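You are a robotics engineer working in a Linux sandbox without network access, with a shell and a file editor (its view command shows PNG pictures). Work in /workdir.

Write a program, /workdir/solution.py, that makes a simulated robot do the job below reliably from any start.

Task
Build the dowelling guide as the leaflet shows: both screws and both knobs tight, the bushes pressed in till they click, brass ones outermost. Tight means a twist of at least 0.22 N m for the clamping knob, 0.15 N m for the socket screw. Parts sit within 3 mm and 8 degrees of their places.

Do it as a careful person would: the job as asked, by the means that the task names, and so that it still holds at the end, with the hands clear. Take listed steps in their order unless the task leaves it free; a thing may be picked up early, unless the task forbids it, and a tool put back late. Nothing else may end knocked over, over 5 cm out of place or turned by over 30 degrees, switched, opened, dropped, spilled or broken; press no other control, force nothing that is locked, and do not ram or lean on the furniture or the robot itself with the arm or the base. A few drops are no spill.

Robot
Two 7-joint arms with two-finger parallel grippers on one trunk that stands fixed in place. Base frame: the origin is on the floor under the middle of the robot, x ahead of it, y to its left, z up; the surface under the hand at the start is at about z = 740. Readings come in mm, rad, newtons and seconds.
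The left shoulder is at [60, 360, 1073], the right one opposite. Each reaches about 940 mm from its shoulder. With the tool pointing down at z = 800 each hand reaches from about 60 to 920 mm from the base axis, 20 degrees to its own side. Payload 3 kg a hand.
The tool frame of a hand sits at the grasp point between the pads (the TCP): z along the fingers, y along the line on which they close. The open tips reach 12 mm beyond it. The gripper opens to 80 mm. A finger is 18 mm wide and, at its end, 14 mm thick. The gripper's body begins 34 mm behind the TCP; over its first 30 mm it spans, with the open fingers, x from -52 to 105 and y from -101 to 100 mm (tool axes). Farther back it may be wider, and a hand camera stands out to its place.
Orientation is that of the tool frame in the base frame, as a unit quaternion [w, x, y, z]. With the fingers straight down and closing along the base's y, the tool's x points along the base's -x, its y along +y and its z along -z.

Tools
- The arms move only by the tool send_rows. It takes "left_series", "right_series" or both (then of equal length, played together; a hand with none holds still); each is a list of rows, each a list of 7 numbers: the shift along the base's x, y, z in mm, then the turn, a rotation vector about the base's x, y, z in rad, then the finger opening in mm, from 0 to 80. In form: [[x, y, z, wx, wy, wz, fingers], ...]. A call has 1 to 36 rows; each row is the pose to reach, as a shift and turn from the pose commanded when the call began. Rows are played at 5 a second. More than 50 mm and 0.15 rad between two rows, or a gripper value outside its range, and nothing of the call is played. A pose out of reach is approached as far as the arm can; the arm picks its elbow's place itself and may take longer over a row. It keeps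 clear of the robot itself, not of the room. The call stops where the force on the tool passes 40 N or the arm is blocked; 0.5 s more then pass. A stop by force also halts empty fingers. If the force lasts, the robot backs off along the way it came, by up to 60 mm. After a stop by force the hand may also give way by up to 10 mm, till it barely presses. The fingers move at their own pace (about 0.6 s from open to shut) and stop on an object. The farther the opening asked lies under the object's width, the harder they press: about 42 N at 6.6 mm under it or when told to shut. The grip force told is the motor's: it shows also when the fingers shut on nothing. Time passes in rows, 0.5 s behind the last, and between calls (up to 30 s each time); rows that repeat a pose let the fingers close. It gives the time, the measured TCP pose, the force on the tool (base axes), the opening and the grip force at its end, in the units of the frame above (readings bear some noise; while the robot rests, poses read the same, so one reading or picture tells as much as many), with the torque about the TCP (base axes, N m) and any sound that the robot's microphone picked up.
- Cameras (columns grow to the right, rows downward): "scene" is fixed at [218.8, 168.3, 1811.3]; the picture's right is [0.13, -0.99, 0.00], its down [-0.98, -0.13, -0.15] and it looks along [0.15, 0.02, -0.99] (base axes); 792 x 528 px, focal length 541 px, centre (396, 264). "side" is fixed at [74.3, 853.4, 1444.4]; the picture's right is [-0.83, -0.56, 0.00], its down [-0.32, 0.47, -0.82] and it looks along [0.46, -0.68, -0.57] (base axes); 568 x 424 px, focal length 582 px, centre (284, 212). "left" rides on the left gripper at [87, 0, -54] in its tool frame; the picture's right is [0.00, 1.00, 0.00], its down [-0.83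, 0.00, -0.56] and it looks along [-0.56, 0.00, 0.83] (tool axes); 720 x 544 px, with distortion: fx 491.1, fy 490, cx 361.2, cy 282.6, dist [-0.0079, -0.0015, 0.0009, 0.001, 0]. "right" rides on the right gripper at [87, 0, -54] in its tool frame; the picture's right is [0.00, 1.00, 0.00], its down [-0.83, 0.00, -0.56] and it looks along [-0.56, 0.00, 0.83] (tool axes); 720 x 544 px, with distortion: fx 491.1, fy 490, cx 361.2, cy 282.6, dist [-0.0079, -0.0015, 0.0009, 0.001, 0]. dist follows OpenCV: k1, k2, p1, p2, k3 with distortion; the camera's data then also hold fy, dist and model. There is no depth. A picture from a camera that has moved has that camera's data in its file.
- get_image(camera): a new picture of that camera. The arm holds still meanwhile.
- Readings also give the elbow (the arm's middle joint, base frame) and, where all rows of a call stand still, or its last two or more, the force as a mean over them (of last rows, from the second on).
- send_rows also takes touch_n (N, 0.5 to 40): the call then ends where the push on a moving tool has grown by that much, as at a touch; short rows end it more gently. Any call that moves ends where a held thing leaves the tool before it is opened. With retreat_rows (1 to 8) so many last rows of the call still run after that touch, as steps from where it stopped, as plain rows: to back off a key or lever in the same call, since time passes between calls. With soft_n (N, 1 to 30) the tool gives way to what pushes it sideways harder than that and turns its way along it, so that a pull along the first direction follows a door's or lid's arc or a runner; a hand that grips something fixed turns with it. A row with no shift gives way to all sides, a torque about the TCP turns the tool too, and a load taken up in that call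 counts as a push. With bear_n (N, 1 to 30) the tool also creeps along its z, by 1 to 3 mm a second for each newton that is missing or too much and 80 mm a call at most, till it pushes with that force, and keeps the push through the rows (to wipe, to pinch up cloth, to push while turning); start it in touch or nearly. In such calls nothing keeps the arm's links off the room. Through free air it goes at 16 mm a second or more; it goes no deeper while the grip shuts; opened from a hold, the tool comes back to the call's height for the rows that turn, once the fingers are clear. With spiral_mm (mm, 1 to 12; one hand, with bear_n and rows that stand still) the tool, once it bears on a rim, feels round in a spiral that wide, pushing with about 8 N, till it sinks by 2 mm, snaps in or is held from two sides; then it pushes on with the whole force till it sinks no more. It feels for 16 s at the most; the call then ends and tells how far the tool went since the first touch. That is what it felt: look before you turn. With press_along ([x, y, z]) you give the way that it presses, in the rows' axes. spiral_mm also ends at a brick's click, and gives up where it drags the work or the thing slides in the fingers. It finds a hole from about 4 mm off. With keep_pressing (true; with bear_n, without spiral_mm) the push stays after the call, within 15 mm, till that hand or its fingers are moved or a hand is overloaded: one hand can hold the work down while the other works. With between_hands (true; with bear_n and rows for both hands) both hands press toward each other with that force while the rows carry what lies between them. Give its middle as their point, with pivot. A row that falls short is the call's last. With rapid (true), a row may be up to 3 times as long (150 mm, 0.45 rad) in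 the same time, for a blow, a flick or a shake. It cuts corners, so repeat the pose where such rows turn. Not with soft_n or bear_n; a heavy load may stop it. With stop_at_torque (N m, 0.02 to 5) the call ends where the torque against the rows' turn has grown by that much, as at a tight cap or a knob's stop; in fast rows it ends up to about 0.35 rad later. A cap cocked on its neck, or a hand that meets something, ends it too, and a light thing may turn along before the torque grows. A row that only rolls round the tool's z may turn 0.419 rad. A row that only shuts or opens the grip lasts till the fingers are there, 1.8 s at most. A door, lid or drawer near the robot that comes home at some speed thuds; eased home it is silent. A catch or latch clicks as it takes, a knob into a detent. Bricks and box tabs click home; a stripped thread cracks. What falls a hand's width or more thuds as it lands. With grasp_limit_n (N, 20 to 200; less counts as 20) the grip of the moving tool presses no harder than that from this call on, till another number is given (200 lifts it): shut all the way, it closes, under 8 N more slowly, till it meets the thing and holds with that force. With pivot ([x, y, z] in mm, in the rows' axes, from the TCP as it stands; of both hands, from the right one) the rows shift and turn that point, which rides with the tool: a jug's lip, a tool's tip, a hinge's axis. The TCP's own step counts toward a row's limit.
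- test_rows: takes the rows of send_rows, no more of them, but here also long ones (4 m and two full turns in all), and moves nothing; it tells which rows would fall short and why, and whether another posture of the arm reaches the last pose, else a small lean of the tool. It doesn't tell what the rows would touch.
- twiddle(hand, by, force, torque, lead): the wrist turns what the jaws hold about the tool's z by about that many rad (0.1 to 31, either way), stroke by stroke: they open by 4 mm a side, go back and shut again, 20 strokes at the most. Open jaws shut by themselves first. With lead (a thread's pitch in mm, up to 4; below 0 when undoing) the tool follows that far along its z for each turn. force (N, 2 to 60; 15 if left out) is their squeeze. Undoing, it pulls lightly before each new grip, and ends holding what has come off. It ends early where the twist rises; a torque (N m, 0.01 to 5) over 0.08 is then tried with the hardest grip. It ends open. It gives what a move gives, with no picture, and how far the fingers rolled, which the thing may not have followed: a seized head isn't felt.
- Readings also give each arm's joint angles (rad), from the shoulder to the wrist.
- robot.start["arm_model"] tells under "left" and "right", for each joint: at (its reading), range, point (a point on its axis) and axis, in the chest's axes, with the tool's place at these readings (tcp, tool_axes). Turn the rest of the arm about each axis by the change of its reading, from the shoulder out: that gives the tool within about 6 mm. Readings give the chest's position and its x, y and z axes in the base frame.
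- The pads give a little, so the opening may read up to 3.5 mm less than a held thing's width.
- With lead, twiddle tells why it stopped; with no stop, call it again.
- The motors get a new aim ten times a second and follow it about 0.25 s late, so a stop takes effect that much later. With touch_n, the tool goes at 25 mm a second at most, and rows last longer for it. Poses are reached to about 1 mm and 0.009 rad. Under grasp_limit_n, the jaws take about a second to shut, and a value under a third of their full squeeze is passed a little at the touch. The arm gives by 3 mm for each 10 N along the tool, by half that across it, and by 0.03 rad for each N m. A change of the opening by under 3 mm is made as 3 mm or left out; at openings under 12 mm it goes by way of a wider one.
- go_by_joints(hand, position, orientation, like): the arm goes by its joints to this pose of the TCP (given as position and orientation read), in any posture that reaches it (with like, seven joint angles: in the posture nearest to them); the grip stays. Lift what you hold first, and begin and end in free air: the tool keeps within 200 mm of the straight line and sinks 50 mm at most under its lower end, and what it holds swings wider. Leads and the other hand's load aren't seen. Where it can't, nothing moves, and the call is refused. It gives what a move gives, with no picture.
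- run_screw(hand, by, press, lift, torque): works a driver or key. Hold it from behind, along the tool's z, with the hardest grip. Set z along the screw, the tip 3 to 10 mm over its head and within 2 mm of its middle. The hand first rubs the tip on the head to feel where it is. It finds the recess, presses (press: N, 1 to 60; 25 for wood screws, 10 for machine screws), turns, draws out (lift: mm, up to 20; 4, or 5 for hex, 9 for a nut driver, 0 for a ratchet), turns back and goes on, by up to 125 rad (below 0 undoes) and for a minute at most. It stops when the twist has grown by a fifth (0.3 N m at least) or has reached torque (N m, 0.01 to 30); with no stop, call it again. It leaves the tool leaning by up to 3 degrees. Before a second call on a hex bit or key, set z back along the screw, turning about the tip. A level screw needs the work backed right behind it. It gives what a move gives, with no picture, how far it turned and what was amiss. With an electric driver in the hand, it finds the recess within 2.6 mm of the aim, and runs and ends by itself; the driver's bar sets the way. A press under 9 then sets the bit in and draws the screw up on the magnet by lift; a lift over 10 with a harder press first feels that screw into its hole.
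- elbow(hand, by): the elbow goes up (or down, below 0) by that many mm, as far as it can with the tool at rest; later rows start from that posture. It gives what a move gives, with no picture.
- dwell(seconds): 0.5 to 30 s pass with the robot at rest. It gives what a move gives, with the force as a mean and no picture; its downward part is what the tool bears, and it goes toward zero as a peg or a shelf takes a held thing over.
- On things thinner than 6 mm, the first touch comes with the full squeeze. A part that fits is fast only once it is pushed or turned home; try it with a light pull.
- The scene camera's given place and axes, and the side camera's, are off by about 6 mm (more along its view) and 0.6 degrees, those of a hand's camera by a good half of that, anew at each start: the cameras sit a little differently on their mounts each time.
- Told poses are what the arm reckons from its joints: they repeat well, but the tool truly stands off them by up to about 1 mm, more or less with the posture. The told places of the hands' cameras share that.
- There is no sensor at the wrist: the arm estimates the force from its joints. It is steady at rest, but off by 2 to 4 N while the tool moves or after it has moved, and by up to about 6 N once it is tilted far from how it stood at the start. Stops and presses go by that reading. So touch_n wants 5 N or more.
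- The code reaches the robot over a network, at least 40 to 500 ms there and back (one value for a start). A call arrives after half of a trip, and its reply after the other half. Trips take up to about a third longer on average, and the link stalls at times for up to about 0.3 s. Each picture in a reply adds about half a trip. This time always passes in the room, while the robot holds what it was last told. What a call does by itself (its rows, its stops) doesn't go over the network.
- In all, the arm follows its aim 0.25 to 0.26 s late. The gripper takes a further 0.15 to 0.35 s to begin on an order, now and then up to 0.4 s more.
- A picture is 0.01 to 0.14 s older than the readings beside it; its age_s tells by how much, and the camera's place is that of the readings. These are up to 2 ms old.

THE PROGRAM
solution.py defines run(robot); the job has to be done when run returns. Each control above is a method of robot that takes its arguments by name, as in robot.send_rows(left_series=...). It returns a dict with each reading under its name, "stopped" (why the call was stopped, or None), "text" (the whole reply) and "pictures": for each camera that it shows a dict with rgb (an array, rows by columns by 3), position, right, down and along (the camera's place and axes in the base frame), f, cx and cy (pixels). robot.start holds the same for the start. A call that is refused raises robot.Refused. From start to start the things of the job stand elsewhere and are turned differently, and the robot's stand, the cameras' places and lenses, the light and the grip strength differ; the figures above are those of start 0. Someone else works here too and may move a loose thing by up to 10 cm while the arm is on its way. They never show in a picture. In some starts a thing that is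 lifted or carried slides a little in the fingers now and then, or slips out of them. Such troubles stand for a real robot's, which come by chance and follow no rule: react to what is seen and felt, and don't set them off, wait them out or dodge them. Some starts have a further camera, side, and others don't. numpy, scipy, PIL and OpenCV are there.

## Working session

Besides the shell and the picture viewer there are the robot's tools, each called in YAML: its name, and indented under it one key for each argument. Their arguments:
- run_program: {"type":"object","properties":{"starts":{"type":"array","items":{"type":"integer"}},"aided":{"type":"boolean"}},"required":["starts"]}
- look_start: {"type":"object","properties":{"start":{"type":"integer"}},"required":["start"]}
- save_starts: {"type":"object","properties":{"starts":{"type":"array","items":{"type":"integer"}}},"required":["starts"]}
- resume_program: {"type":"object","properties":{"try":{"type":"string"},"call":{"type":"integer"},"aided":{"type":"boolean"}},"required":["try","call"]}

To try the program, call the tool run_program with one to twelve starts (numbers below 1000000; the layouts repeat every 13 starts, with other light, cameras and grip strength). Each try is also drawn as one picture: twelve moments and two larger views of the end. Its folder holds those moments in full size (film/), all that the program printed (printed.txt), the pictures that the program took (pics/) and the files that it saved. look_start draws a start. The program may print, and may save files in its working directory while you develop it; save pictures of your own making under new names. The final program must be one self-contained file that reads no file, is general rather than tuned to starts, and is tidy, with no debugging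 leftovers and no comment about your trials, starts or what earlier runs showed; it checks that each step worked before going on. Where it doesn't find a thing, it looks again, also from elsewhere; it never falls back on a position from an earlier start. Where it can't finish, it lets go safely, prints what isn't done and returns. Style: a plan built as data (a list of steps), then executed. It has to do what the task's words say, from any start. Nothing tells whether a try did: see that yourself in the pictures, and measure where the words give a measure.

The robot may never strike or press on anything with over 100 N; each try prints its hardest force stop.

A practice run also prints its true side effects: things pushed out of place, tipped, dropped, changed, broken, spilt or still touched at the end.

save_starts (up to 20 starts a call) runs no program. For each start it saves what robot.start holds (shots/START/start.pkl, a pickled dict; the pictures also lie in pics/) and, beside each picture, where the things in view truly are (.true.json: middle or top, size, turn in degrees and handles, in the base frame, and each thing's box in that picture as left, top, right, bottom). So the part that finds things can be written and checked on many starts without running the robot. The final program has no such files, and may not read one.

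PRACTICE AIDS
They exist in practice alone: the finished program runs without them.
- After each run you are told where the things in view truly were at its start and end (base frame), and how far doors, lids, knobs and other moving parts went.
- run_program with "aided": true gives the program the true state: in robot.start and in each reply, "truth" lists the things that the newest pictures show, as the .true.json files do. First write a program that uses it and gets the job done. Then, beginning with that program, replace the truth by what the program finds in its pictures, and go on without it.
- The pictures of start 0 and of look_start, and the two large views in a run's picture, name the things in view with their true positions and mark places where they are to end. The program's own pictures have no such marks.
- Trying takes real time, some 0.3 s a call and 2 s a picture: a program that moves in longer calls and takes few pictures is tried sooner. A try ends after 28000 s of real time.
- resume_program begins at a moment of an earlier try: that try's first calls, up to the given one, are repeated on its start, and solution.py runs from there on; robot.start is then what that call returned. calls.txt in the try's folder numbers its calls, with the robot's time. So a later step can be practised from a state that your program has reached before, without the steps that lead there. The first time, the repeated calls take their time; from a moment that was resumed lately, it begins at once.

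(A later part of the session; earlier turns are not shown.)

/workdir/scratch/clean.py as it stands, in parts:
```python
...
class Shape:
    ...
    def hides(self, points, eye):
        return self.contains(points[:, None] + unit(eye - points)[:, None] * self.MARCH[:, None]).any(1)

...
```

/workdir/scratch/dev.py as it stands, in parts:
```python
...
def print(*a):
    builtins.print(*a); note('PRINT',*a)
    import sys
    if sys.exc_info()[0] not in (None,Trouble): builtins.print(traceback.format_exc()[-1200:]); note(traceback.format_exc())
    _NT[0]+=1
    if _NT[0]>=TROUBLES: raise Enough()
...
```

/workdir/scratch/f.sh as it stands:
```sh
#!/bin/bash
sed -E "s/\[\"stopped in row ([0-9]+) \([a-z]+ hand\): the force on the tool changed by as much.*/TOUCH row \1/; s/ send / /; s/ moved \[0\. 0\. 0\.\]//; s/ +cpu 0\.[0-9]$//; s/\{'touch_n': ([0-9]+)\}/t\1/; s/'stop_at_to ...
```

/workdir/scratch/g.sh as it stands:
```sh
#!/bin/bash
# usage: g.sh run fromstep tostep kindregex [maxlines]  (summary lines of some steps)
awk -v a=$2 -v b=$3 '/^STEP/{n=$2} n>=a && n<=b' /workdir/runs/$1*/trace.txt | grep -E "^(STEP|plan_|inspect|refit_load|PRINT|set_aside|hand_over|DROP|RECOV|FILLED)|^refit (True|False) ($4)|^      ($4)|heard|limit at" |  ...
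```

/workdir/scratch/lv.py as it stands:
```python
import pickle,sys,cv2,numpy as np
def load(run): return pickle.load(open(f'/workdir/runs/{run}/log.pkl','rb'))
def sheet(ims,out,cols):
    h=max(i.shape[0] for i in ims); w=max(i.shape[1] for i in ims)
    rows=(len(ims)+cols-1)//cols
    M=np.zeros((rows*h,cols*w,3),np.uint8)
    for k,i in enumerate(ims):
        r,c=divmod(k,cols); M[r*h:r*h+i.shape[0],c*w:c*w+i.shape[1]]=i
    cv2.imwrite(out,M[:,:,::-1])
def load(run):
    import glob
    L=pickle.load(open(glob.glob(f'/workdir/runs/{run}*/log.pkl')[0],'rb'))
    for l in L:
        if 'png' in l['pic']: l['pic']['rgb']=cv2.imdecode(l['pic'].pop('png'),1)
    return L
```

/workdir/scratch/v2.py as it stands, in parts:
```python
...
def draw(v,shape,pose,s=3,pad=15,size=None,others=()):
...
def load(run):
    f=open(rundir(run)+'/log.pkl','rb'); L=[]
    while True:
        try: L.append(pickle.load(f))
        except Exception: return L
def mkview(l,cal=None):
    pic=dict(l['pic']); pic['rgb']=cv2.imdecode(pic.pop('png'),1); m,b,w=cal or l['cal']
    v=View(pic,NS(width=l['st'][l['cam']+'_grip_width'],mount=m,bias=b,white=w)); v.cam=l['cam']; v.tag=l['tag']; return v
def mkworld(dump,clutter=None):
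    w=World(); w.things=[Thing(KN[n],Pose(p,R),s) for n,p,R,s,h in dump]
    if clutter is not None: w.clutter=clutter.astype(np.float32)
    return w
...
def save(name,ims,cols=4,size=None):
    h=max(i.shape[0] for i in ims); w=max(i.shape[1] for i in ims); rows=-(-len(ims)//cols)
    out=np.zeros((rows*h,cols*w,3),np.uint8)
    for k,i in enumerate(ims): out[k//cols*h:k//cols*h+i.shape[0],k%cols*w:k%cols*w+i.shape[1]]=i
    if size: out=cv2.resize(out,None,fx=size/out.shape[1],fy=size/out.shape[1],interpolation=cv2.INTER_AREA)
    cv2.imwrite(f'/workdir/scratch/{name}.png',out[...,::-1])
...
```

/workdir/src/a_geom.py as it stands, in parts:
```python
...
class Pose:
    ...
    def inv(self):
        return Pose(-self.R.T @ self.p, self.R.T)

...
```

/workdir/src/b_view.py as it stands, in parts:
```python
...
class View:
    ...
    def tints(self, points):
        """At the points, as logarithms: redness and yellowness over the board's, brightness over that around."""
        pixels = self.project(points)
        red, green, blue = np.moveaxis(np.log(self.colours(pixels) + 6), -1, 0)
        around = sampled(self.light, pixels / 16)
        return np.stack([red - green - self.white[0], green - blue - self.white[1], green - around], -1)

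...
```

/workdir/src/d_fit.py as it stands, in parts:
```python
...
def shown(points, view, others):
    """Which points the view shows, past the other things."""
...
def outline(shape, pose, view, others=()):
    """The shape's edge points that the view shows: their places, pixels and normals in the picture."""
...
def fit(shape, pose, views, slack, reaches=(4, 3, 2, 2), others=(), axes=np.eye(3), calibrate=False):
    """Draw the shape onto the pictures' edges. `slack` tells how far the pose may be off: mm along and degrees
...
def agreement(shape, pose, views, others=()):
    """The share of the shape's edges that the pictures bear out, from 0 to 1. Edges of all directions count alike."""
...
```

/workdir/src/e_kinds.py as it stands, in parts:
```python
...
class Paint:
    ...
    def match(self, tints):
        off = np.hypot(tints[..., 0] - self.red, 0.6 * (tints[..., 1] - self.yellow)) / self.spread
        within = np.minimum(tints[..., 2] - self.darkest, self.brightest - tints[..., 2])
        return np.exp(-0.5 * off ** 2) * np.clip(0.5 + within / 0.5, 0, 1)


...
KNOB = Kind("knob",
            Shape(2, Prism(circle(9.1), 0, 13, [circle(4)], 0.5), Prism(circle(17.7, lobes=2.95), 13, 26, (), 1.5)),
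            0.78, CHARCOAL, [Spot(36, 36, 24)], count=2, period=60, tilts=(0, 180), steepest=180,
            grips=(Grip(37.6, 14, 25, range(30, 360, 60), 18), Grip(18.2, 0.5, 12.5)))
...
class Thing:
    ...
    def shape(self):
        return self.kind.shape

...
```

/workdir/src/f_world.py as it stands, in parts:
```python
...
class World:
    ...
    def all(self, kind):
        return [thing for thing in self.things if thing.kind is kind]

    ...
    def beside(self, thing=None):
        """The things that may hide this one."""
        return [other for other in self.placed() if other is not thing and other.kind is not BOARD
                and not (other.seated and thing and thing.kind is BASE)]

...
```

run_program:
  starts: [110,111,112,113,114,115,116,117]
  aided: true

```text
start 110: the program ran to its end; ended at 1587 s after 919 calls; force stops 3, the hardest at 46 N; side effects: none; picture: runs/037_start110/film.png
truly, at the start (base frame, mm): dowelling guide base middle [531.0, -35.0, 788.0], turned -90.0 degrees; aluminium stop bar middle [625.0, -35.0, 761.0], turned -90.0 degrees; blue guide plate middle [432.0, -35.0, 757.0], turned -90.0 degrees; spacer block middle [308.0, 103.0, 754.0], turned -94.0 degrees; wide washer middle [542.0, 150.0, 767.0], turned -90.0 degrees; spacer block middle [425.0, -209.0, 763.0], turned 33.0 degrees; wide washer middle [598.0, 150.0, 767.0], turned -90.0 degrees; clamping knob middle [315.0, 183.0, 756.0], turned 82.0 degrees; socket screw middle [540.0, -192.0, 757.0], turned 178.0 degrees; clamping knob middle [312.0, -114.0, 756.0], turned -88.0 degrees; socket screw middle [618.0, -146.0, 757.0], turned 92.0 degrees; brass bush middle [375.0, 170.0, 762.0], turned 78.0 degrees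; steel bush middle [339.0, -2.0, 762.0], turned 79.0 degrees; steel bush middle [356.0, -43.0, 762.0], turned -90.0 degrees; brass bush middle [500.0, -172.0, 762.0], turned -55.0 degrees; t-handle hex key middle [632.0, -225.0, 810.0], turned -90.0 degrees
truly, at the end (base frame, mm): dowelling guide base middle [535.0, -37.0, 788.0], turned -92.0 degrees; aluminium stop bar middle [563.0, -38.0, 784.0], turned -92.0 degrees; blue guide plate middle [515.0, -36.0, 805.0], turned -92.0 degrees; spacer block middle [518.0, 49.0, 789.0], turned 175.0 degrees; wide washer middle [518.0, 50.0, 811.0], turned 145.0 degrees; spacer block middle [512.0, -122.0, 789.0], turned 87.0 degrees; wide washer middle [512.0, -121.0, 811.0], turned 153.0 degrees; clamping knob middle [518.0, 50.0, 825.0], turned 86.0 degrees; socket screw middle [561.0, -84.0, 785.0], turned 22.0 degrees; clamping knob middle [512.0, -122.0, 825.0], turned -97.0 degrees; socket screw middle [564.0, 8.0, 785.0], turned -148.0 degrees; brass bush middle [517.0, 18.0, 810.0], turned 65.0 degrees; steel bush middle [515.0, -18.0, 810.0], turned 2.0 degrees; steel bush middle [514.0, -54.0, 810.0], turned -41.0 degrees; brass bush middle [513.0, -90.0, 810.0], turned -87.0 degrees; cork rubbing block middle [422.0, 373.0, 758.0], turned -82.0 degrees
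put the guide plate on the studs: the guide plate is no longer where it was
The dowelling guide is built.
last step 23 calls 919 sim 1587.1 real 2510 cpu 153

start 111: the program ran to its end; ended at 1609 s after 861 calls; force stops 3, the hardest at 44 N; side effects: none; picture: runs/037_start111/film.png
truly, at the start (base frame, mm): dowelling guide base middle [531.0, 65.0, 788.0], turned -90.0 degrees; aluminium stop bar middle [625.0, 65.0, 761.0], turned -90.0 degrees; blue guide plate middle [432.0, 65.0, 757.0], turned -90.0 degrees; spacer block middle [350.0, 266.0, 763.0], turned 83.0 degrees; wide washer middle [542.0, 250.0, 767.0], turned -90.0 degrees; spacer block middle [365.0, -3.0, 763.0], turned 12.0 degrees; wide washer middle [598.0, 250.0, 767.0], turned -90.0 degrees; clamping knob middle [409.0, 287.0, 765.0], turned -46.0 degrees; socket screw middle [604.0, -47.0, 757.0], turned 45.0 degrees; clamping knob middle [438.0, -84.0, 765.0], turned 44.0 degrees; socket screw middle [671.0, 62.0, 746.0], turned -77.0 degrees; brass bush middle [419.0, -170.0, 762.0], turned 133.0 degrees; steel bush middle [501.0, 205.0, 762.0], turned -67.0 degrees; steel bush middle [330.0, 95.0, 762.0], turned 5.0 degrees; brass bush middle [427.0, 198.0, 762.0], turned -94.0 degrees; t-handle hex key middle [632.0, -125.0, 810.0], turned -90.0 degrees
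truly, at the end (base frame, mm): dowelling guide base middle [532.0, 67.0, 788.0], turned -92.0 degrees; aluminium stop bar middle [560.0, 66.0, 784.0], turned -93.0 degrees; blue guide plate middle [512.0, 68.0, 805.0], turned -92.0 degrees; spacer block middle [516.0, 153.0, 789.0], turned -3.0 degrees; wide washer middle [516.0, 154.0, 811.0], turned -176.0 degrees; spacer block middle [508.0, -18.0, 789.0], turned -3.0 degrees; wide washer middle [508.0, -17.0, 811.0], turned -165.0 degrees; clamping knob middle [516.0, 154.0, 825.0], turned -90.0 degrees; socket screw middle [562.0, 112.0, 785.0], turned -84.0 degrees; clamping knob middle [508.0, -18.0, 825.0], turned 28.0 degrees; socket screw middle [558.0, 20.0, 785.0], turned 126.0 degrees; brass bush middle [514.0, 122.0, 810.0], turned 157.0 degrees; steel bush middle [513.0, 86.0, 810.0], turned -25.0 degrees; steel bush middle [511.0, 50.0, 810.0], turned -29.0 degrees; brass bush middle [510.0, 14.0, 810.0], turned -113.0 degrees; cork rubbing block middle [422.0, 473.0, 758.0], turned -82.0 degrees
put a spacer on its stud: the spacer is no longer where it was
The dowelling guide is built.
last step 23 calls 861 sim 1608.9 real 2671 cpu 217

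start 112: the program ran to its end; ended at 1281 s after 805 calls; force stops 4, the hardest at 45 N; side effects: none; picture: runs/037_start112/film.png
truly, at the start (base frame, mm): dowelling guide base middle [581.0, -85.0, 788.0], turned -90.0 degrees; aluminium stop bar middle [700.0, -84.0, 761.0], turned -96.0 degrees; blue guide plate middle [482.0, -85.0, 757.0], turned -90.0 degrees; spacer block middle [507.0, 56.0, 763.0], turned 14.0 degrees; wide washer middle [592.0, 100.0, 767.0], turned -90.0 degrees; spacer block middle [410.0, -176.0, 763.0], turned -175.0 degrees; wide washer middle [648.0, 100.0, 767.0], turned -90.0 degrees; clamping knob middle [530.0, 117.0, 765.0], turned -89.0 degrees; socket screw middle [651.0, 47.0, 757.0], turned 24.0 degrees; clamping knob middle [411.0, -45.0, 765.0], turned -76.0 degrees; socket screw middle [452.0, -293.0, 757.0], turned 98.0 degrees; brass bush middle [428.0, 123.0, 762.0], turned -27.0 degrees; steel bush middle [655.0, -63.0, 762.0], turned -103.0 degrees; steel bush middle [384.0, -302.0, 762.0], turned 133.0 degrees; brass bush middle [361.0, -145.0, 753.0], turned -83.0 degrees; t-handle hex key middle [682.0, -275.0, 810.0], turned -90.0 degrees
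truly, at the end (base frame, mm): dowelling guide base middle [583.0, -82.0, 788.0], turned -91.0 degrees; aluminium stop bar middle [611.0, -83.0, 784.0], turned -91.0 degrees; blue guide plate middle [564.0, -81.0, 805.0], turned -91.0 degrees; spacer block middle [566.0, 5.0, 789.0], turned -1.0 degrees; wide washer middle [566.0, 5.0, 811.0], turned 97.0 degrees; spacer block middle [561.0, -167.0, 789.0], turned 178.0 degrees; wide washer middle [561.0, -167.0, 811.0], turned -148.0 degrees; clamping knob middle [566.0, 4.0, 825.0], turned -159.0 degrees; socket screw middle [610.0, -129.0, 785.0], turned -171.0 degrees; clamping knob middle [561.0, -168.0, 825.0], turned -82.0 degrees; socket screw middle [613.0, -37.0, 785.0], turned -129.0 degrees; brass bush middle [565.0, -27.0, 810.0], turned -42.0 degrees; steel bush middle [563.0, -99.0, 810.0], turned -176.0 degrees; steel bush middle [564.0, -63.0, 810.0], turned 140.0 degrees; brass bush middle [562.0, -135.0, 810.0], turned -69.0 degrees; caddy middle [542.0, -451.0, 755.0], turned -90.0 degrees
put the guide plate on the studs: the guide plate slipped out of the left hand
press a steel bush in: the steel bush slipped out of the right hand
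The dowelling guide is built.
last step 23 calls 805 sim 1281.0 real 2136 cpu 96

start 113: the program ran to its end; ended at 1203 s after 804 calls; force stops 0; side effects: none; picture: runs/037_start113/film.png
truly, at the start (base frame, mm): dowelling guide base middle [581.0, -35.0, 788.0], turned -90.0 degrees; aluminium stop bar middle [675.0, -35.0, 761.0], turned -90.0 degrees; blue guide plate middle [482.0, -35.0, 757.0], turned -90.0 degrees; spacer block middle [418.0, 78.0, 763.0], turned 122.0 degrees; wide washer middle [592.0, 150.0, 767.0], turned -90.0 degrees; spacer block middle [409.0, -234.0, 763.0], turned -174.0 degrees; wide washer middle [648.0, 150.0, 767.0], turned -90.0 degrees; clamping knob middle [519.0, 116.0, 765.0], turned -163.0 degrees; socket screw middle [594.0, -271.0, 757.0], turned -124.0 degrees; clamping knob middle [411.0, -8.0, 765.0], turned -41.0 degrees; socket screw middle [481.0, -243.0, 757.0], turned 33.0 degrees; brass bush middle [697.0, 63.0, 762.0], turned -21.0 degrees; steel bush middle [647.0, 101.0, 762.0], turned 150.0 degrees; steel bush middle [436.0, -169.0, 762.0], turned -126.0 degrees; brass bush middle [763.0, -91.0, 750.0], turned 158.0 degrees; t-handle hex key middle [682.0, -225.0, 810.0], turned -90.0 degrees
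truly, at the end (base frame, mm): dowelling guide base middle [581.0, -35.0, 788.0], turned -91.0 degrees; aluminium stop bar middle [609.0, -36.0, 784.0], turned -91.0 degrees; blue guide plate middle [561.0, -35.0, 805.0], turned -91.0 degrees; spacer block middle [563.0, 51.0, 789.0], turned 88.0 degrees; wide washer middle [562.0, 51.0, 811.0], turned -174.0 degrees; spacer block middle [560.0, -120.0, 789.0], turned 179.0 degrees; wide washer middle [559.0, -121.0, 811.0], turned -149.0 degrees; clamping knob middle [563.0, 51.0, 825.0], turned 142.0 degrees; socket screw middle [608.0, -82.0, 785.0], turned 35.0 degrees; clamping knob middle [559.0, -121.0, 832.0], turned -61.0 degrees; socket screw middle [610.0, 10.0, 785.0], turned -111.0 degrees; brass bush middle [698.0, 62.0, 762.0], turned -21.0 degrees; steel bush middle [648.0, 100.0, 762.0], turned 150.0 degrees; steel bush middle [437.0, -169.0, 762.0], turned -127.0 degrees; brass bush middle [763.0, -91.0, 750.0], turned 158.0 degrees; cork rubbing block middle [472.0, 373.0, 758.0], turned -82.0 degrees
tighten a knob: the knob is not to be seen in its place
tighten a knob: the knob is not to be seen in its place
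tighten a knob: the knob is not to be seen in its place
tighten a knob: the knob is not to be seen in its place
tighten a knob: the knob is not to be seen in its place
tighten a knob: the knob is not to be seen in its place
tighten a knob: the knob is not to be seen in its place
tighten a knob: the knob is not to be seen in its place
Not done: tighten a knob; press a brass bush in; press a steel bush in; press a steel bush in; press a brass bush in; take the hands away
last step 19 calls 804 sim 1202.7 real 1853 cpu 87

start 114: the program ran to its end; ended at 2704 s after 1457 calls; force stops 10, the hardest at 46 N; side effects: none; picture: runs/037_start114/film.png
truly, at the start (base frame, mm): 
truly, at the end (base frame, mm): dowelling guide base middle [532.0, 18.0, 788.0], turned -92.0 degrees; aluminium stop bar middle [560.0, 17.0, 784.0], turned -92.0 degrees; blue guide plate middle [512.0, 19.0, 805.0], turned -92.0 degrees; spacer block middle [515.0, 104.0, 789.0], turned -2.0 degrees; wide washer middle [515.0, 104.0, 811.0], turned 112.0 degrees; spacer block middle [510.0, -68.0, 789.0], turned -90.0 degrees; wide washer middle [509.0, -67.0, 811.0], turned 166.0 degrees; clamping knob middle [515.0, 104.0, 825.0], turned 147.0 degrees; socket screw middle [561.0, 63.0, 785.0], turned -117.0 degrees; clamping knob middle [509.0, -67.0, 825.0], turned -29.0 degrees; socket screw middle [559.0, -29.0, 785.0], turned 148.0 degrees; brass bush middle [510.0, -35.0, 810.0], turned -159.0 degrees; steel bush middle [513.0, 37.0, 810.0], turned 126.0 degrees; steel bush middle [511.0, 1.0, 810.0], turned -114.0 degrees; brass bush middle [514.0, 73.0, 810.0], turned -112.0 degrees; cork rubbing block middle [422.0, 423.0, 758.0], turned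 -82.0 degrees
press a brass bush in: the brass bush does not keep still
The dowelling guide is built.
last step 23 calls 1457 sim 2703.7 real 3480 cpu 336

start 115: the program ran to its end; ended at 1451 s after 854 calls; force stops 2, the hardest at 45 N; side effects: none; picture: runs/037_start115/film.png
truly, at the start (base frame, mm): dowelling guide base middle [481.0, 65.0, 788.0], turned -90.0 degrees; aluminium stop bar middle [590.0, 47.0, 761.0], turned 70.0 degrees; blue guide plate middle [382.0, 65.0, 757.0], turned -90.0 degrees; spacer block middle [252.0, 50.0, 754.0], turned -141.0 degrees; wide washer middle [492.0, 250.0, 767.0], turned -90.0 degrees; spacer block middle [261.0, -65.0, 758.0], turned -62.0 degrees; wide washer middle [548.0, 250.0, 767.0], turned -90.0 degrees; clamping knob middle [346.0, 297.0, 765.0], turned 134.0 degrees; socket screw middle [565.0, -55.0, 757.0], turned -51.0 degrees; clamping knob middle [305.0, -157.0, 765.0], turned -31.0 degrees; socket screw middle [250.0, -125.0, 747.0], turned 147.0 degrees; brass bush middle [569.0, 207.0, 762.0], turned 21.0 degrees; steel bush middle [513.0, 202.0, 762.0], turned 28.0 degrees; steel bush middle [383.0, -115.0, 762.0], turned -98.0 degrees; brass bush middle [262.0, 327.0, 749.0], turned 7.0 degrees; t-handle hex key middle [582.0, -125.0, 810.0], turned -90.0 degrees
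truly, at the end (base frame, mm): dowelling guide base middle [484.0, 62.0, 788.0], turned -92.0 degrees; aluminium stop bar middle [512.0, 61.0, 784.0], turned 88.0 degrees; blue guide plate middle [464.0, 63.0, 805.0], turned -92.0 degrees; spacer block middle [466.0, 148.0, 789.0], turned -1.0 degrees; wide washer middle [466.0, 148.0, 811.0], turned -152.0 degrees; spacer block middle [461.0, -23.0, 789.0], turned -92.0 degrees; wide washer middle [460.0, -23.0, 811.0], turned 150.0 degrees; clamping knob middle [466.0, 149.0, 825.0], turned 150.0 degrees; socket screw middle [513.0, 107.0, 785.0], turned -111.0 degrees; clamping knob middle [461.0, -23.0, 825.0], turned -90.0 degrees; socket screw middle [510.0, 15.0, 785.0], turned -88.0 degrees; brass bush middle [462.0, 9.0, 810.0], turned 35.0 degrees; steel bush middle [464.0, 81.0, 810.0], turned 67.0 degrees; steel bush middle [463.0, 45.0, 810.0], turned -130.0 degrees; brass bush middle [466.0, 117.0, 810.0], turned -159.0 degrees; cork rubbing block middle [372.0, 473.0, 758.0], turned -82.0 degrees
The dowelling guide is built.
last step 23 calls 854 sim 1450.9 real 2387 cpu 146

start 116: the program ran to its end; ended at 1386 s after 762 calls; force stops 4, the hardest at 45 N; side effects: none; picture: runs/037_start116/film.png
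truly, at the start (base frame, mm): dowelling guide base middle [581.0, -85.0, 788.0], turned -90.0 degrees; aluminium stop bar middle [675.0, -85.0, 761.0], turned -90.0 degrees; blue guide plate middle [482.0, -85.0, 757.0], turned -90.0 degrees; spacer block middle [384.0, 49.0, 763.0], turned 113.0 degrees; wide washer middle [592.0, 100.0, 767.0], turned -90.0 degrees; spacer block middle [408.0, -279.0, 763.0], turned -110.0 degrees; wide washer middle [648.0, 100.0, 767.0], turned -90.0 degrees; clamping knob middle [475.0, 157.0, 765.0], turned -124.0 degrees; socket screw middle [370.0, -161.0, 753.0], turned 165.0 degrees; clamping knob middle [492.0, -303.0, 765.0], turned -86.0 degrees; socket screw middle [436.0, -141.0, 757.0], turned -131.0 degrees; brass bush middle [392.0, -88.0, 762.0], turned 0.0 degrees; steel bush middle [674.0, -183.0, 762.0], turned -124.0 degrees; steel bush middle [356.0, -281.0, 753.0], turned -103.0 degrees; brass bush middle [430.0, 30.0, 762.0], turned -21.0 degrees; t-handle hex key middle [682.0, -275.0, 810.0], turned -90.0 degrees
truly, at the end (base frame, mm): dowelling guide base middle [583.0, -86.0, 788.0], turned -93.0 degrees; aluminium stop bar middle [611.0, -87.0, 784.0], turned -93.0 degrees; blue guide plate middle [563.0, -85.0, 805.0], turned -93.0 degrees; spacer block middle [567.0, 1.0, 789.0], turned 177.0 degrees; wide washer middle [567.0, 1.0, 811.0], turned 168.0 degrees; spacer block middle [559.0, -170.0, 789.0], turned -93.0 degrees; wide washer middle [559.0, -171.0, 811.0], turned -151.0 degrees; clamping knob middle [567.0, 1.0, 825.0], turned 153.0 degrees; socket screw middle [613.0, -41.0, 785.0], turned -146.0 degrees; clamping knob middle [559.0, -171.0, 825.0], turned -35.0 degrees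; socket screw middle [609.0, -133.0, 785.0], turned -149.0 degrees; brass bush middle [561.0, -139.0, 810.0], turned 66.0 degrees; steel bush middle [563.0, -103.0, 810.0], turned -144.0 degrees; steel bush middle [564.0, -67.0, 810.0], turned -113.0 degrees; brass bush middle [566.0, -31.0, 810.0], turned -25.0 degrees; caddy middle [542.0, -451.0, 755.0], turned -90.0 degrees
press a brass bush in: the brass bush is no longer where it was
The dowelling guide is built.
last step 23 calls 762 sim 1385.6 real 2412 cpu 92

start 117: the program ran to its end; ended at 1554 s after 853 calls; force stops 4, the hardest at 46 N; side effects: none; picture: runs/037_start117/film.png
truly, at the start (base frame, mm): dowelling guide base middle [481.0, 115.0, 788.0], turned -90.0 degrees; aluminium stop bar middle [576.0, 126.0, 761.0], turned -86.0 degrees; blue guide plate middle [382.0, 115.0, 757.0], turned -90.0 degrees; spacer block middle [345.0, 270.0, 763.0], turned -128.0 degrees; wide washer middle [492.0, 300.0, 767.0], turned -90.0 degrees; spacer block middle [620.0, -22.0, 754.0], turned 90.0 degrees; wide washer middle [548.0, 300.0, 767.0], turned -90.0 degrees; clamping knob middle [423.0, 313.0, 765.0], turned 9.0 degrees; socket screw middle [627.0, 123.0, 746.0], turned 168.0 degrees; clamping knob middle [286.0, 197.0, 765.0], turned -164.0 degrees; socket screw middle [332.0, -100.0, 757.0], turned -105.0 degrees; brass bush middle [265.0, 75.0, 753.0], turned -3.0 degrees; steel bush middle [263.0, -12.0, 753.0], turned 12.0 degrees; steel bush middle [530.0, 249.0, 762.0], turned 71.0 degrees; brass bush middle [324.0, -6.0, 762.0], turned -56.0 degrees; t-handle hex key middle [582.0, -75.0, 810.0], turned -90.0 degrees
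truly, at the end (base frame, mm): dowelling guide base middle [473.0, 120.0, 788.0], turned -105.0 degrees; aluminium stop bar middle [500.0, 113.0, 784.0], turned -105.0 degrees; blue guide plate middle [454.0, 126.0, 805.0], turned -105.0 degrees; spacer block middle [476.0, 209.0, 789.0], turned 164.0 degrees; wide washer middle [475.0, 209.0, 811.0], turned 175.0 degrees; spacer block middle [432.0, 42.0, 789.0], turned -105.0 degrees; wide washer middle [432.0, 43.0, 811.0], turned -178.0 degrees; clamping knob middle [476.0, 209.0, 825.0], turned -49.0 degrees; socket screw middle [488.0, 69.0, 785.0], turned -97.0 degrees; clamping knob middle [432.0, 43.0, 825.0], turned 123.0 degrees; socket screw middle [512.0, 158.0, 785.0], turned -88.0 degrees; brass bush middle [467.0, 178.0, 810.0], turned -37.0 degrees; steel bush middle [458.0, 143.0, 810.0], turned 9.0 degrees; steel bush middle [449.0, 108.0, 810.0], turned -82.0 degrees; brass bush middle [440.0, 74.0, 810.0], turned -26.0 degrees; pale filler stick middle [366.0, 457.0, 765.0], turned 90.0 degrees
press a steel bush in: the steel bush slipped out of the left hand
The dowelling guide is built.
last step 23 calls 853 sim 1554.0 real 2691 cpu 106
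```

```bash
cd /workdir && awk '/^STEP/{n=$2} n>=16 && n<=17' runs/037_start113/trace.txt | grep -vE "^      [a-jl-z]|send .* p\[4[34].*(470|469)\.|photograph" | cut -c1-190 | head -50; awk '/^STEP/{n=$2} n>=17 && n<=17' runs/037_start113/trace.txt | grep -E "thread_left|pic .* (thread|screw)"  | head
```

```text
STEP 16 set a knob on its stud call 504 t 819.3 real 1509
plan_pick cost 4.4 left p[411.6  -8.1 775.7] lean 0 yaw -102 held[ 0.   0.  23.7] psi 0 w 37.6 o 49.6 moved [0. 0. 0.]  cpu 0.1
   #506 823.5 send l 15  p[411.3, -8.2, 817.7] F[-1.2, 0.6, 1.6] T0.17 w49.6 
   #507 pic 102 left approach
refit True knob [412.1  -8.3 765. ] yaw 18.7 tilt 0.0 err[ 0.1 -0.3  0. ] yaw -42.0 tilt 0 moved [ 0.5 -0.2  0. ] [0.95] cpu 0.0
   #508 824.9 send l 3  p[411.1, -7.8, 805.6] F[-0.5, 0.3, 2.2] T0.24 w49.6 
   #509 826.8 send l 7 {'touch_n': 7} p[412.2, -8.3, 775.9] F[-1.5, 1.0, 2.2] T0.23 w49.6 
   #510 828.5 send l 1  p[412.1, -8.4, 776.1] F[-1.4, 0.8, 1.3] T0.22 w36.7 
   #511 830.9 send l 9  p[450.5, -8.2, 826.3] F[-2.7, 0.2, -0.7] T0.25 w36.7 
   #512 pic 103 left pick
refit_load knob [450.8  -8.  815.2] yaw 18.7 tilt 0.3 err[0.8 0.  0.2] yaw -42.0 tilt 0 grasp [ 0.3 -0.1 11. ] rot 0.0  [0.76, 0.74, 0.78, 0.79, 0.31] cpu 0.1
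plan_put cost 2.7 left p[ 559.4 -120.8  844.5] lean 0 yaw -121 held[-0.1 -0.3 24. ] psi 0 w 38 o 50   cpu 0.0
plan_put cost 2.7 left p[ 559.4 -120.8  844.5] lean 0 yaw -121 held[-0.1 -0.3 24. ] psi 0 w 38 o 50   cpu 0.0
   #514 833.7 send l 9  p[559.0, -121.5, 876.8] F[0.3, 0.2, 1.7] T0.25 w36.7 
   #515 pic 104 left aim_at
refit_load knob [ 559.5 -120.8  866. ] yaw -1.6 tilt 0.5 err[0.5 0.2 0. ] yaw -62.0 tilt 0 grasp [ 0.6 -0.3 10.7] rot 0.9  [0.83] cpu 0.0
refit True base [581.3 -34.4 788. ] yaw -1.1 tilt 0.0 err[ 0.3  0.6 -0. ] yaw -91.0 tilt 0 moved [0.1 0.6 0. ] [0.95] cpu 0.1
   #516 835.5 send l 5  p[558.6, -120.0, 852.9] F[-0.7, 0.7, 1.4] T0.15 w36.7 
   #517 pic 105 left aim_at
refit_load knob [ 559.3 -119.3  842.4] yaw -1.4 tilt 0.6 err[1.3 0.7 0.4] yaw -61.0 tilt 1 grasp [ 0.7 -0.2 10.5] rot 0.9  [0.86] cpu 0.0
refit True base [581.4 -34.4 788. ] yaw -1.1 tilt 0.0 err[ 0.4  0.6 -0. ] yaw -91.0 tilt 0 moved [ 0.1 -0.   0. ] [0.94] cpu 0.1
   #518 836.7 send l 2  p[559.4, -121.0, 852.1] F[-0.5, 0.2, 0.9] T0.16 w36.7 
   #519 838.1 send l 4 {'touch_n': 7} p[559.6, -121.1, 843.4] F[-0.3, 0.7, 1.4] T0.18 w36.7 ["stopped in row 4 (left hand): the force on the tool changed by as much as was asked; the command
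   #520 839.1 send l 2 {'touch_n': 7} p[559.7, -121.1, 843.4] F[-1.6, 2.2, 5.3] T0.18 w36.7 
   #521 840.7 send l 1  p[559.7, -121.1, 843.4] F[-0.5, 1.0, 1.3] T0.19 w49.6 
   #522 842.3 send l 5  p[559.1, -120.1, 885.9] F[-0.6, 1.0, 0.0] T0.11 w49.6 
   #523 843.2 send l 2  p[559.4, -121.9, 888.7] F[-0.4, 1.9, -1.1] T0.18 w49.6 
   #524 pic 106 left confirm
refit True base [581.1 -34.3 788. ] yaw -1.2 tilt 0.0 err[ 0.1  0.7 -0. ] yaw -91.0 tilt 0 moved [-0.3  0.1  0. ] [1.01] cpu 0.1
refit True knob [ 559.8 -120.5  832.5] yaw -0.6 tilt 0.0 err[0.8 0.5 0.5] yaw -61.0 tilt 0 moved [ 0.4 -0.6  0. ] [0.91] cpu 0.0
STEP 17 tighten a knob call 524 t 843.2 real 1540
   #528 853.6 send r 26  p[559.5, -120.8, 885.5] F[1.5, -0.3, -0.2] T0.12 w49.6 
   #529 pic 107 right thread_left
refit True base [581.5 -34.8 788. ] yaw -1.2 tilt 0.0 err[ 0.5  0.2 -0. ] yaw -91.0 tilt 0 moved [ 0.4 -0.5  0. ] [0.93] cpu 0.1
thread_left RAISED [0.47, 0.25, 0.34, 0.47, 0.25, 0.23]
PRINT tighten a knob: the knob is not to be seen in its place
   #548 879.0 send l 13  p[655.7, -24.3, 1015.2] F[-0.2, 1.4, 0.7] T0.17 w19.7 
   #550 880.4 send l 3  p[687.0, -62.4, 1019.3] F[0.5, 0.8, 0.6] T0.28 w19.7 
   #552 882.9 send l 9  p[636.8, 129.6, 1087.8] F[-0.5, -1.5, 0.2] T0.2 w19.7 
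   #554 884.2 send l 3  p[662.6, 100.1, 1118.6] F[-1.4, 0.8, 0.7] T0.08 w19.7 
   #556 886.7 send l 9  p[654.5, 165.9, 1016.4] F[-0.2, 0.3, 1.8] T0.08 w19.7 
   #558 888.0 send l 3  p[687.5, 127.7, 1018.2] F[0.0, 2.0, 0.6] T0.19 w19.7 
   #560 890.1 send l 7  p[467.1, 185.1, 1016.3] F[0.4, -0.7, 1.3] T0.25 w19.7 
   #562 891.4 send l 3  p[499.3, 145.0, 1018.6] F[-1.2, 1.4, -1.1] T0.11 w19.7 
survey 
      knob [563.3  51.7 824.6] yaw -38.0 tilt 0.0 err[ 0.3  0.7 -0.4] yaw 142.0 tilt 0
      knob [ 560.  -121.   832.5] yaw -0.6 tilt 0.0 err[1.  0.  0.5] yaw -61.0 tilt 0
   #565 897.0 send l 9  p[439.9, 471.1, 1039.9] F[0.1, -0.4, 0.0] T0.15 w19.7 
   #567 902.9 send r 26  p[560.9, -120.4, 885.1] F[1.3, 0.5, -0.8] T0.06 w49.6 
   #568 pic 124 right thread_left
   #529 pic 107 right thread_left
thread_left RAISED [0.47, 0.25, 0.34, 0.47, 0.25, 0.23]
   #568 pic 124 right thread_left
thread_left RAISED [0.45, 0.27, 0.34, 0.45, 0.24, 0.25]
   #607 pic 141 right thread_left
thread_left RAISED [0.47, 0.29, 0.4, 0.47, 0.23, 0.32]
   #646 pic 158 right thread_left
thread_left RAISED [0.46, 0.28, 0.3, 0.47, 0.25, 0.24]
   #685 pic 175 right thread_left
thread_left RAISED [0.48, 0.28, 0.34, 0.47, 0.22, 0.27]
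```

```bash
cd /workdir && cat > scratch/x6.py <<'E'
exec(open('/workdir/scratch/v2.py').read())
run='037_start113'
L=load(run); ims=[]
for k in (106,107,124):
    l=L[k]; v=mkview(l); w=mkworld(l['world']); th=min(w.all(KNOB),key=lambda t:np.linalg.norm(t.middle-v.tool.p)); o=w.beside(th)
    pose=fit(KNOB.shape,th.pose,[v],(0.1, 0.1, 3, 0.01, 0.01, 10), (8, 5, 3, 2),o)
    pts=pose(KNOB.shape.sample); sh=~KNOB.shape.hides(KNOB.shape.sample,pose.inv()(v.pose.p))&shown(pts,v,o); t=v.tints(pts[sh])
    print(run,k,len(outline(KNOB.shape,pose,v,o)[0]),round(agreement(KNOB.shape,pose,[v],o)/KNOB.clarity,2),round(KNOB.paint.match(t).mean(),2),np.median(t,0),pose.p-th.pose.p)
    ims.append(draw(v,KNOB.shape,pose,size=450,pad=50,others=o))
save('o',ims,3)
E
timeout 300 python3 scratch/x6.py; grep -h "^thread_left [-0-9]" runs/03[237]*/trace.txt | python3 -c "
import sys,re,numpy as np
D={}
for l in sys.stdin:
    k='knob' if 'knob' in l else 'screw'; ms=re.findall(r'\[([-0-9., ]+)\]\s*$',l); D.setdefault(k,[]).append(l)
print({k:len(v) for k,v in D.items()})"; grep -c "thread_left RAISED" runs/03*/trace.txt | grep -v ":0"
```

```text
037_start113 106 111 0.84 0.58 [-0.07 -0.21 -1.07] [-0.13  0.08  0.29]
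037_start113 107 114 0.59 0.6 [-0.07 -0.21 -1.1 ] [ 0.01 -0.17 -0.44]
037_start113 124 114 0.85 0.61 [-0.05 -0.23 -1.1 ] [ 0.03 -0.07 -0.14]
{'screw': 156, 'knob': 88}
runs/032_start83/trace.txt:1
runs/032_start85/trace.txt:1
runs/033_start94/trace.txt:1
runs/037_start113/trace.txt:8
```

View /workdir/scratch/o.png

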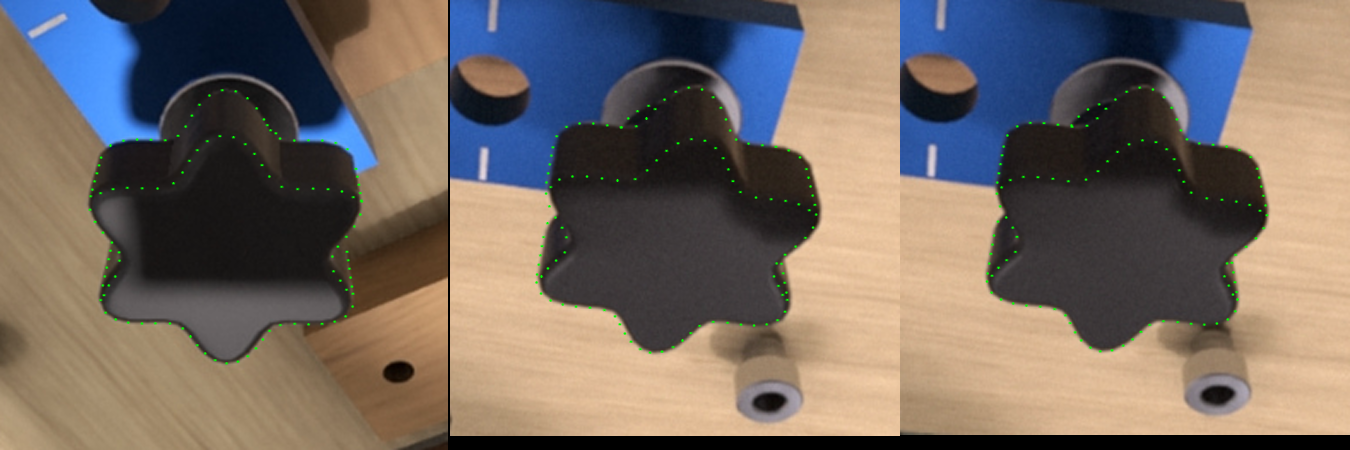

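```bash
cd /workdir && grep -B3 -A1 "thread_left RAISED" runs/032_start83/trace.txt runs/032_start85/trace.txt runs/033_start94/trace.txt | cut -c1-200 | grep -v "send"; echo; grep -E "^STEP|^refit (True|False) base" runs/037_start117/trace.txt | awk '/^STEP/{s=$2" "$3" "$4" "$5} /^refit/{match($0,/yaw [-0-9.]+/); y=substr($0,RSTART+4,RLENGTH-4); if ((y-p)^2>1) print s, y; p=y}'; echo; scratch/g.sh 037_start114 18 21 "brass" 70 150
```

```text
runs/032_start83/trace.txt-   #321 pic 77 right thread_left
runs/032_start83/trace.txt-refit False base [528.   64.4 788. ] yaw -1.9 tilt 0.0 err[  9.  -11.6  -0. ] yaw -113.0 tilt 0 moved [0. 0. 0.] [0.29, 0.27] cpu 0.1
runs/032_start83/trace.txt-refit False stop bar [555.6  63.9 784. ] yaw 178.1 tilt 0.0 err[10.6 -2.1 -0. ] yaw -113.0 tilt 0 moved [0. 0. 0.] [0.16, 0.31] cpu 0.1
runs/032_start83/trace.txt:thread_left RAISED [0.29, 0.27, 0.16, 0.31]
runs/032_start83/trace.txt-PRINT tighten a socket screw: the socket screw is not to be seen in its place
--
runs/032_start85/trace.txt-   #728 pic 145 right thread_left
runs/032_start85/trace.txt-refit False base [527.4  66.6 788. ] yaw -2.5 tilt 0.0 err[-11.6   9.6  -0. ] yaw -100.0 tilt 0 moved [0. 0. 0.] [0.3, 0.4] cpu 0.2
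runs/032_start85/trace.txt:thread_left RAISED [0.3, 0.4]
runs/032_start85/trace.txt-PRINT tighten a knob: the knob is not to be seen in its place
--
runs/033_start94/trace.txt-   #864 pic 188 right thread_left
runs/033_start94/trace.txt-refit False base [480.5 113.3 788. ] yaw -1.3 tilt 0.0 err[-11.5   6.3  -0. ] yaw -100.0 tilt 0 moved [0. 0. 0.] [0.35, 0.43] cpu 0.3
runs/033_start94/trace.txt:thread_left RAISED [0.35, 0.43]
runs/033_start94/trace.txt-PRINT tighten a knob: the knob is not to be seen in its place

7 tighten a socket -12.3
15 tighten a knob -13.7
17 tighten a knob -14.8

STEP 18 press a brass bush in call 802 t 1547.6 real 2410
plan_pick NONE  cpu 1.9
plan_pick cost 55.6 right p[288.9 251.6 764. ] lean 0 yaw 103 held[-0.  -0.  -4.2] psi 180 w 14 o 26  cpu 3.1
inspect True brass bush [289.3 252.2 747.8] yaw 178.5 tilt 179.1 err[-0.7  0.2 -2.2] yaw -29.0 tilt 180 moved [ 0.3  0.7 -2.1] [0.93, 0.78]
plan_pick NONE  cpu 1.4
plan_pick cost 55.8 right p[289.4 252.4 761.9] lean 1 yaw 103 held[-0.  -0.  -4.2] psi 180 w 14 o 26  cpu 2.6
refit True brass bush [289.2 252.4 747.7] yaw 178.6 tilt 179.3 err[-0.8  0.4 -2.3] yaw -29.0 tilt 180 moved [-0.1  0.1 -0. ] [0.96]
   #820 1584.9 r 1  p[289.5, 252.2, 762.1] F[-0.9, 1.9, 2.4] T-0.06 w13.1 ['stopped in row 1 (right hand): the force on the tool passed its limit at 4
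refit_load brass bush [359.  252.  792.5] yaw 178.8 tilt 175.9 err[-1.  -0.  -1.5] yaw -30.0 tilt 180 grasp [ 0.4  1.  20.7] rot 175.9  [0.4, 0.46, 0.
plan_put NONE
refit_load brass bush [439.7  18.9 974.3] yaw 5.9 tilt 88.6 err[ 0.7 -0.1  0.3] yaw 178.0 tilt 92 grasp [ 0.4  0.4 18.6] rot 173.7  [0.69, 0.77, 0.48,
refit_load brass bush [440.9  18.3 974. ] yaw 5.9 tilt 90.5 err[ 0.9 -0.7  1. ] yaw -178.0 tilt 91 grasp [-0.3  0.5 14.9] rot 2.4  [0.8, 0.85, 0.72, 0
hand_over cost 19.5 left p[438.4  33.  974.7] lean 89 yaw -60 held[ 0.  0. 24.] psi 0 w 19.8 o 29.8  [0.4, 0.8, 0.85, 0.72, 0.36, 0.4]
plan_put cost 1.6 left p[508.6 -35.5 825.8] lean 2 yaw -92 held[-0.6 -0.3 24.8] psi 2 w 19 o 31
plan_put cost 1.6 left p[508.6 -35.5 825.8] lean 2 yaw -92 held[-0.6 -0.3 24.8] psi 2 w 19 o 31
refit_load brass bush [508.5 -34.7 862. ] yaw -1.6 tilt 0.5 err[-0.5 -1.7 -1. ] yaw -158.0 tilt 3 grasp [-0.1  0.3 16. ] rot 2.7  [0.8]
refit_load brass bush [509.3 -35.  824.8] yaw -1.6 tilt 1.1 err[ 0.3 -1.  -1.2] yaw -158.0 tilt 3 grasp [-0.   0.5 16. ] rot 3.7  [0.86]
refit True brass bush [509.3 -36.  809.9] yaw -1.7 tilt 0.0 err[ 0.3 -1.  -1.1] yaw -158.0 tilt 0 moved [ 0.1 -0.7  0. ] [0.92]
   #856 1653.9 r 12  p[510.5, -32.2, 832.3] F[-0.1, 2.0, 3.3] T-0.05 w10.1 ['heard: snap', 'stopped in row 10 (right hand): the force on the tool pass
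STEP 19 press a steel bush in call 860 t 1658.6 real 2531
plan_pick cost 5.5 left p[ 416.3 -120.   776. ] lean 0 yaw -120 held[ 0.  0. 24.] psi 0 w 19.8 o 31.8  cpu 3.2
refit_load steel bush [ 418.2 -119.8  812.3] yaw 0.5 tilt 1.1 err[0.2 0.2 0.3] yaw -153.0 tilt 0 grasp [-0.4  0.1 12.3] rot 1.1  [0.87]
plan_put cost 0.7 left p[509.4   1.2 823.2] lean 1 yaw -92 held[ 0.2  0.6 22.2] psi 1 w 20 o 32
plan_put cost 0.7 left p[509.4   1.2 823.2] lean 1 yaw -92 held[ 0.2  0.6 22.2] psi 1 w 20 o 32
refit_load steel bush [509.7   0.3 862.3] yaw 28.3 tilt 0.4 err[-0.3  0.3  0.3] yaw -125.0 tilt 1 grasp [-0.7  1.  12.5] rot 1.1  [0.74, 0.88]
refit_load steel bush [510.7   0.6 825.1] yaw 28.1 tilt 0.6 err[-0.3 -0.4  0.1] yaw -125.0 tilt 1 grasp [-0.7  0.9 12.7] rot 0.8  [0.88]
   #886 1702.2 l 12  p[512.5, 3.8, 832.4] F[3.4, 0.1, -0.2] T-0.06 w1.1 ['heard: snap', 'stopped in row 10 (left hand): the force on the tool passed i
STEP 20 press a steel bush in call 890 t 1707.0 real 2591
plan_pick cost 5.1 left p[ 371.5 -118.   776. ] lean 0 yaw -105 held[ 0.  0. 24.] psi 0 w 19.8 o 31.8  cpu 2.1
refit_load steel bush [ 399.5 -117.5  811.4] yaw 0.5 tilt 0.7 err[-0.5 -0.5  0.4] yaw 153.0 tilt 0 grasp [-0.8  0.3 13.3] rot 0.8  [0.88]
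plan_put cost 0.4 left p[511.8  37.8 824.1] lean 1 yaw -122 held[ 0.   1.  23.1] psi 1 w 20 o 32
plan_put cost 0.4 left p[511.8  37.8 824.1] lean 1 yaw -122 held[ 0.   1.  23.1] psi 1 w 20 o 32
refit_load steel bush [511.7  37.  863.5] yaw -16.4 tilt 0.9 err[-0.3 -0.   0.5] yaw 136.0 tilt 1 grasp [-0.9  0.3 13.1] rot 1.5  [0.9]
refit_load steel bush [511.6  36.5 824.2] yaw -16.9 tilt 1.2 err[-0.4 -0.5  0.2] yaw 136.0 tilt 1 grasp [-0.9  0.2 13.3] rot 0.4  [0.86]
   #914 1744.3 l 12  p[513.0, 32.9, 832.3] F[1.2, -1.8, 0.0] T0.0 w9.9 ['heard: snap', 'stopped in row 10 (left hand): the force on the tool passed it
STEP 21 press a brass bush in call 918 t 1748.8 real 2647
plan_pick NONE  cpu 1.4
inspect True brass bush [681.1  62.6 748.8] yaw 176.4 tilt 89.0 err[-0.9  0.6 -0.2] yaw -3.0 tilt 90 moved [ 0.1 -0.3 -0.2] [0.41, 0.47, 0.41, 0.88, 0
plan_pick NONE  cpu 1.5
plan_drag left [681.  67. 771.] lean 0 shift [  0. 100.   0.]  cpu 10.8
      brass bush [509.9 -35.3 809.9] yaw -1.7 tilt 0.0 err[-0.1 -0.3 -0.1] yaw -158.0 tilt 0
      brass bush [680.9 162.4 748.5] yaw 70.1 tilt 89.1 err[-2.1  0.4 -0.5] yaw -3.0 tilt 90  [0.45, 0.48, 0.45, 0.92, 0.73, 0.75] cpu 5.2
plan_pick NONE  cpu 1.2
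inspect True brass bush [681.8 162.  748.7] yaw 177.6 tilt 89.6 err[-1.2 -0.  -0.3] yaw -3.0 tilt 90 moved [ 0.9 -0.4  0.2] [0.96]
plan_pick NONE  cpu 1.2
plan_drag left [682. 167. 770.] lean 0 shift [  0. 100.   0.]  cpu 9.7
   #991 1896.7 l 28 t25 p[683.0, 226.4, 770.9] F[0.1, 0.8, -2.1] T-0.03 w10.1 ['stopped in row 19 (left hand): the force on the tool passed its limit 
      brass bush [509.9 -35.3 809.9] yaw -1.7 tilt 0.0 err[-0.1 -0.3 -0.1] yaw -158.0 tilt 0
      brass bush [681.  217.4 749.8] yaw 67.8 tilt 88.7 err[-2.  -0.6  0.8] yaw -4.0 tilt 90  [0.49, 0.46, 0.55, 0.92, 0.93, 0.93] cpu 4.9
plan_pick NONE  cpu 1.3
inspect True brass bush [682.1 217.8 748.8] yaw 176.5 tilt 89.2 err[-0.9 -0.2 -0.2] yaw -4.0 tilt 90 moved [ 1.1  0.3 -1. ] [0.92]
plan_pick NONE  cpu 1.3
plan_drag left [682. 223. 770.] lean 0 shift [  -0. -100.    0.]  cpu 6.7
      brass bush [509.9 -35.3 809.9] yaw -1.7 tilt 0.0 err[-0.1 -0.3 -0.1] yaw -158.0 tilt 0
      brass bush [682.  119.1 748.1] yaw 113.0 tilt 88.2 err[-1.   1.1 -0.9] yaw -4.0 tilt 90  [0.38, 0.0, 0.0, 0.85, 0.7, 0.85] cpu 5.4
plan_pick NONE  cpu 1.5
inspect True brass bush [682.2 118.5 748.9] yaw 146.8 tilt 89.0 err[-0.8  0.5 -0.1] yaw -4.0 tilt 90 moved [ 0.2 -0.6  0.7] [0.44, 0.51, 0.43, 0.89, 0
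plan_pick NONE  cpu 1.5
plan_drag left [682. 123. 771.] lean 0 shift [  0. 100.   0.]  cpu 10.8
      brass bush [509.9 -35.3 809.9] yaw -1.7 tilt 0.0 err[-0.1 -0.3 -0.1] yaw -158.0 tilt 0
      brass bush [681.8 211.8 749.3] yaw -56.4 tilt 91.3 err[-2.2 -0.2  0.3] yaw -4.0 tilt 90  [0.27, 0.35, 0.33, 0.81, 0.75, 0.82] cpu 5.1
plan_pick NONE  cpu 1.3
inspect True brass bush [682.9 211.9 748.7] yaw 176.5 tilt 89.6 err[-1.1 -0.1 -0.3] yaw -4.0 tilt 90 moved [ 1.1  0.1 -0.6] [0.94]
plan_pick NONE  cpu 1.2
plan_drag left [683. 217. 770.] lean 0 shift [  -0. -100.    0.]  cpu 9.8
   #1153 2189.3 l 28 t25 p[684.7, 195.9, 770.9] F[1.6, 0.8, -0.7] T0.05 w10.1 ['stopped in row 9 (left hand): the force on the tool passed its limit a
      brass bush [509.9 -35.3 809.9] yaw -1.7 tilt 0.0 err[-0.1 -0.3 -0.1] yaw -158.0 tilt 0
      brass bush [682.4 191.5 748.6] yaw 178.5 tilt 90.0 err[-1.6  0.5 -0.4] yaw -3.0 tilt 90  [0.45, 0.48, 0.46, 0.96, 0.75, 0.76] cpu 5.3
plan_pick NONE  cpu 1.3
inspect True brass bush [683.7 191.4 749.5] yaw 177.8 tilt 89.6 err[-0.3  0.4  0.5] yaw -3.0 tilt 90 moved [ 1.3 -0.1  0.8] [0.94]
```

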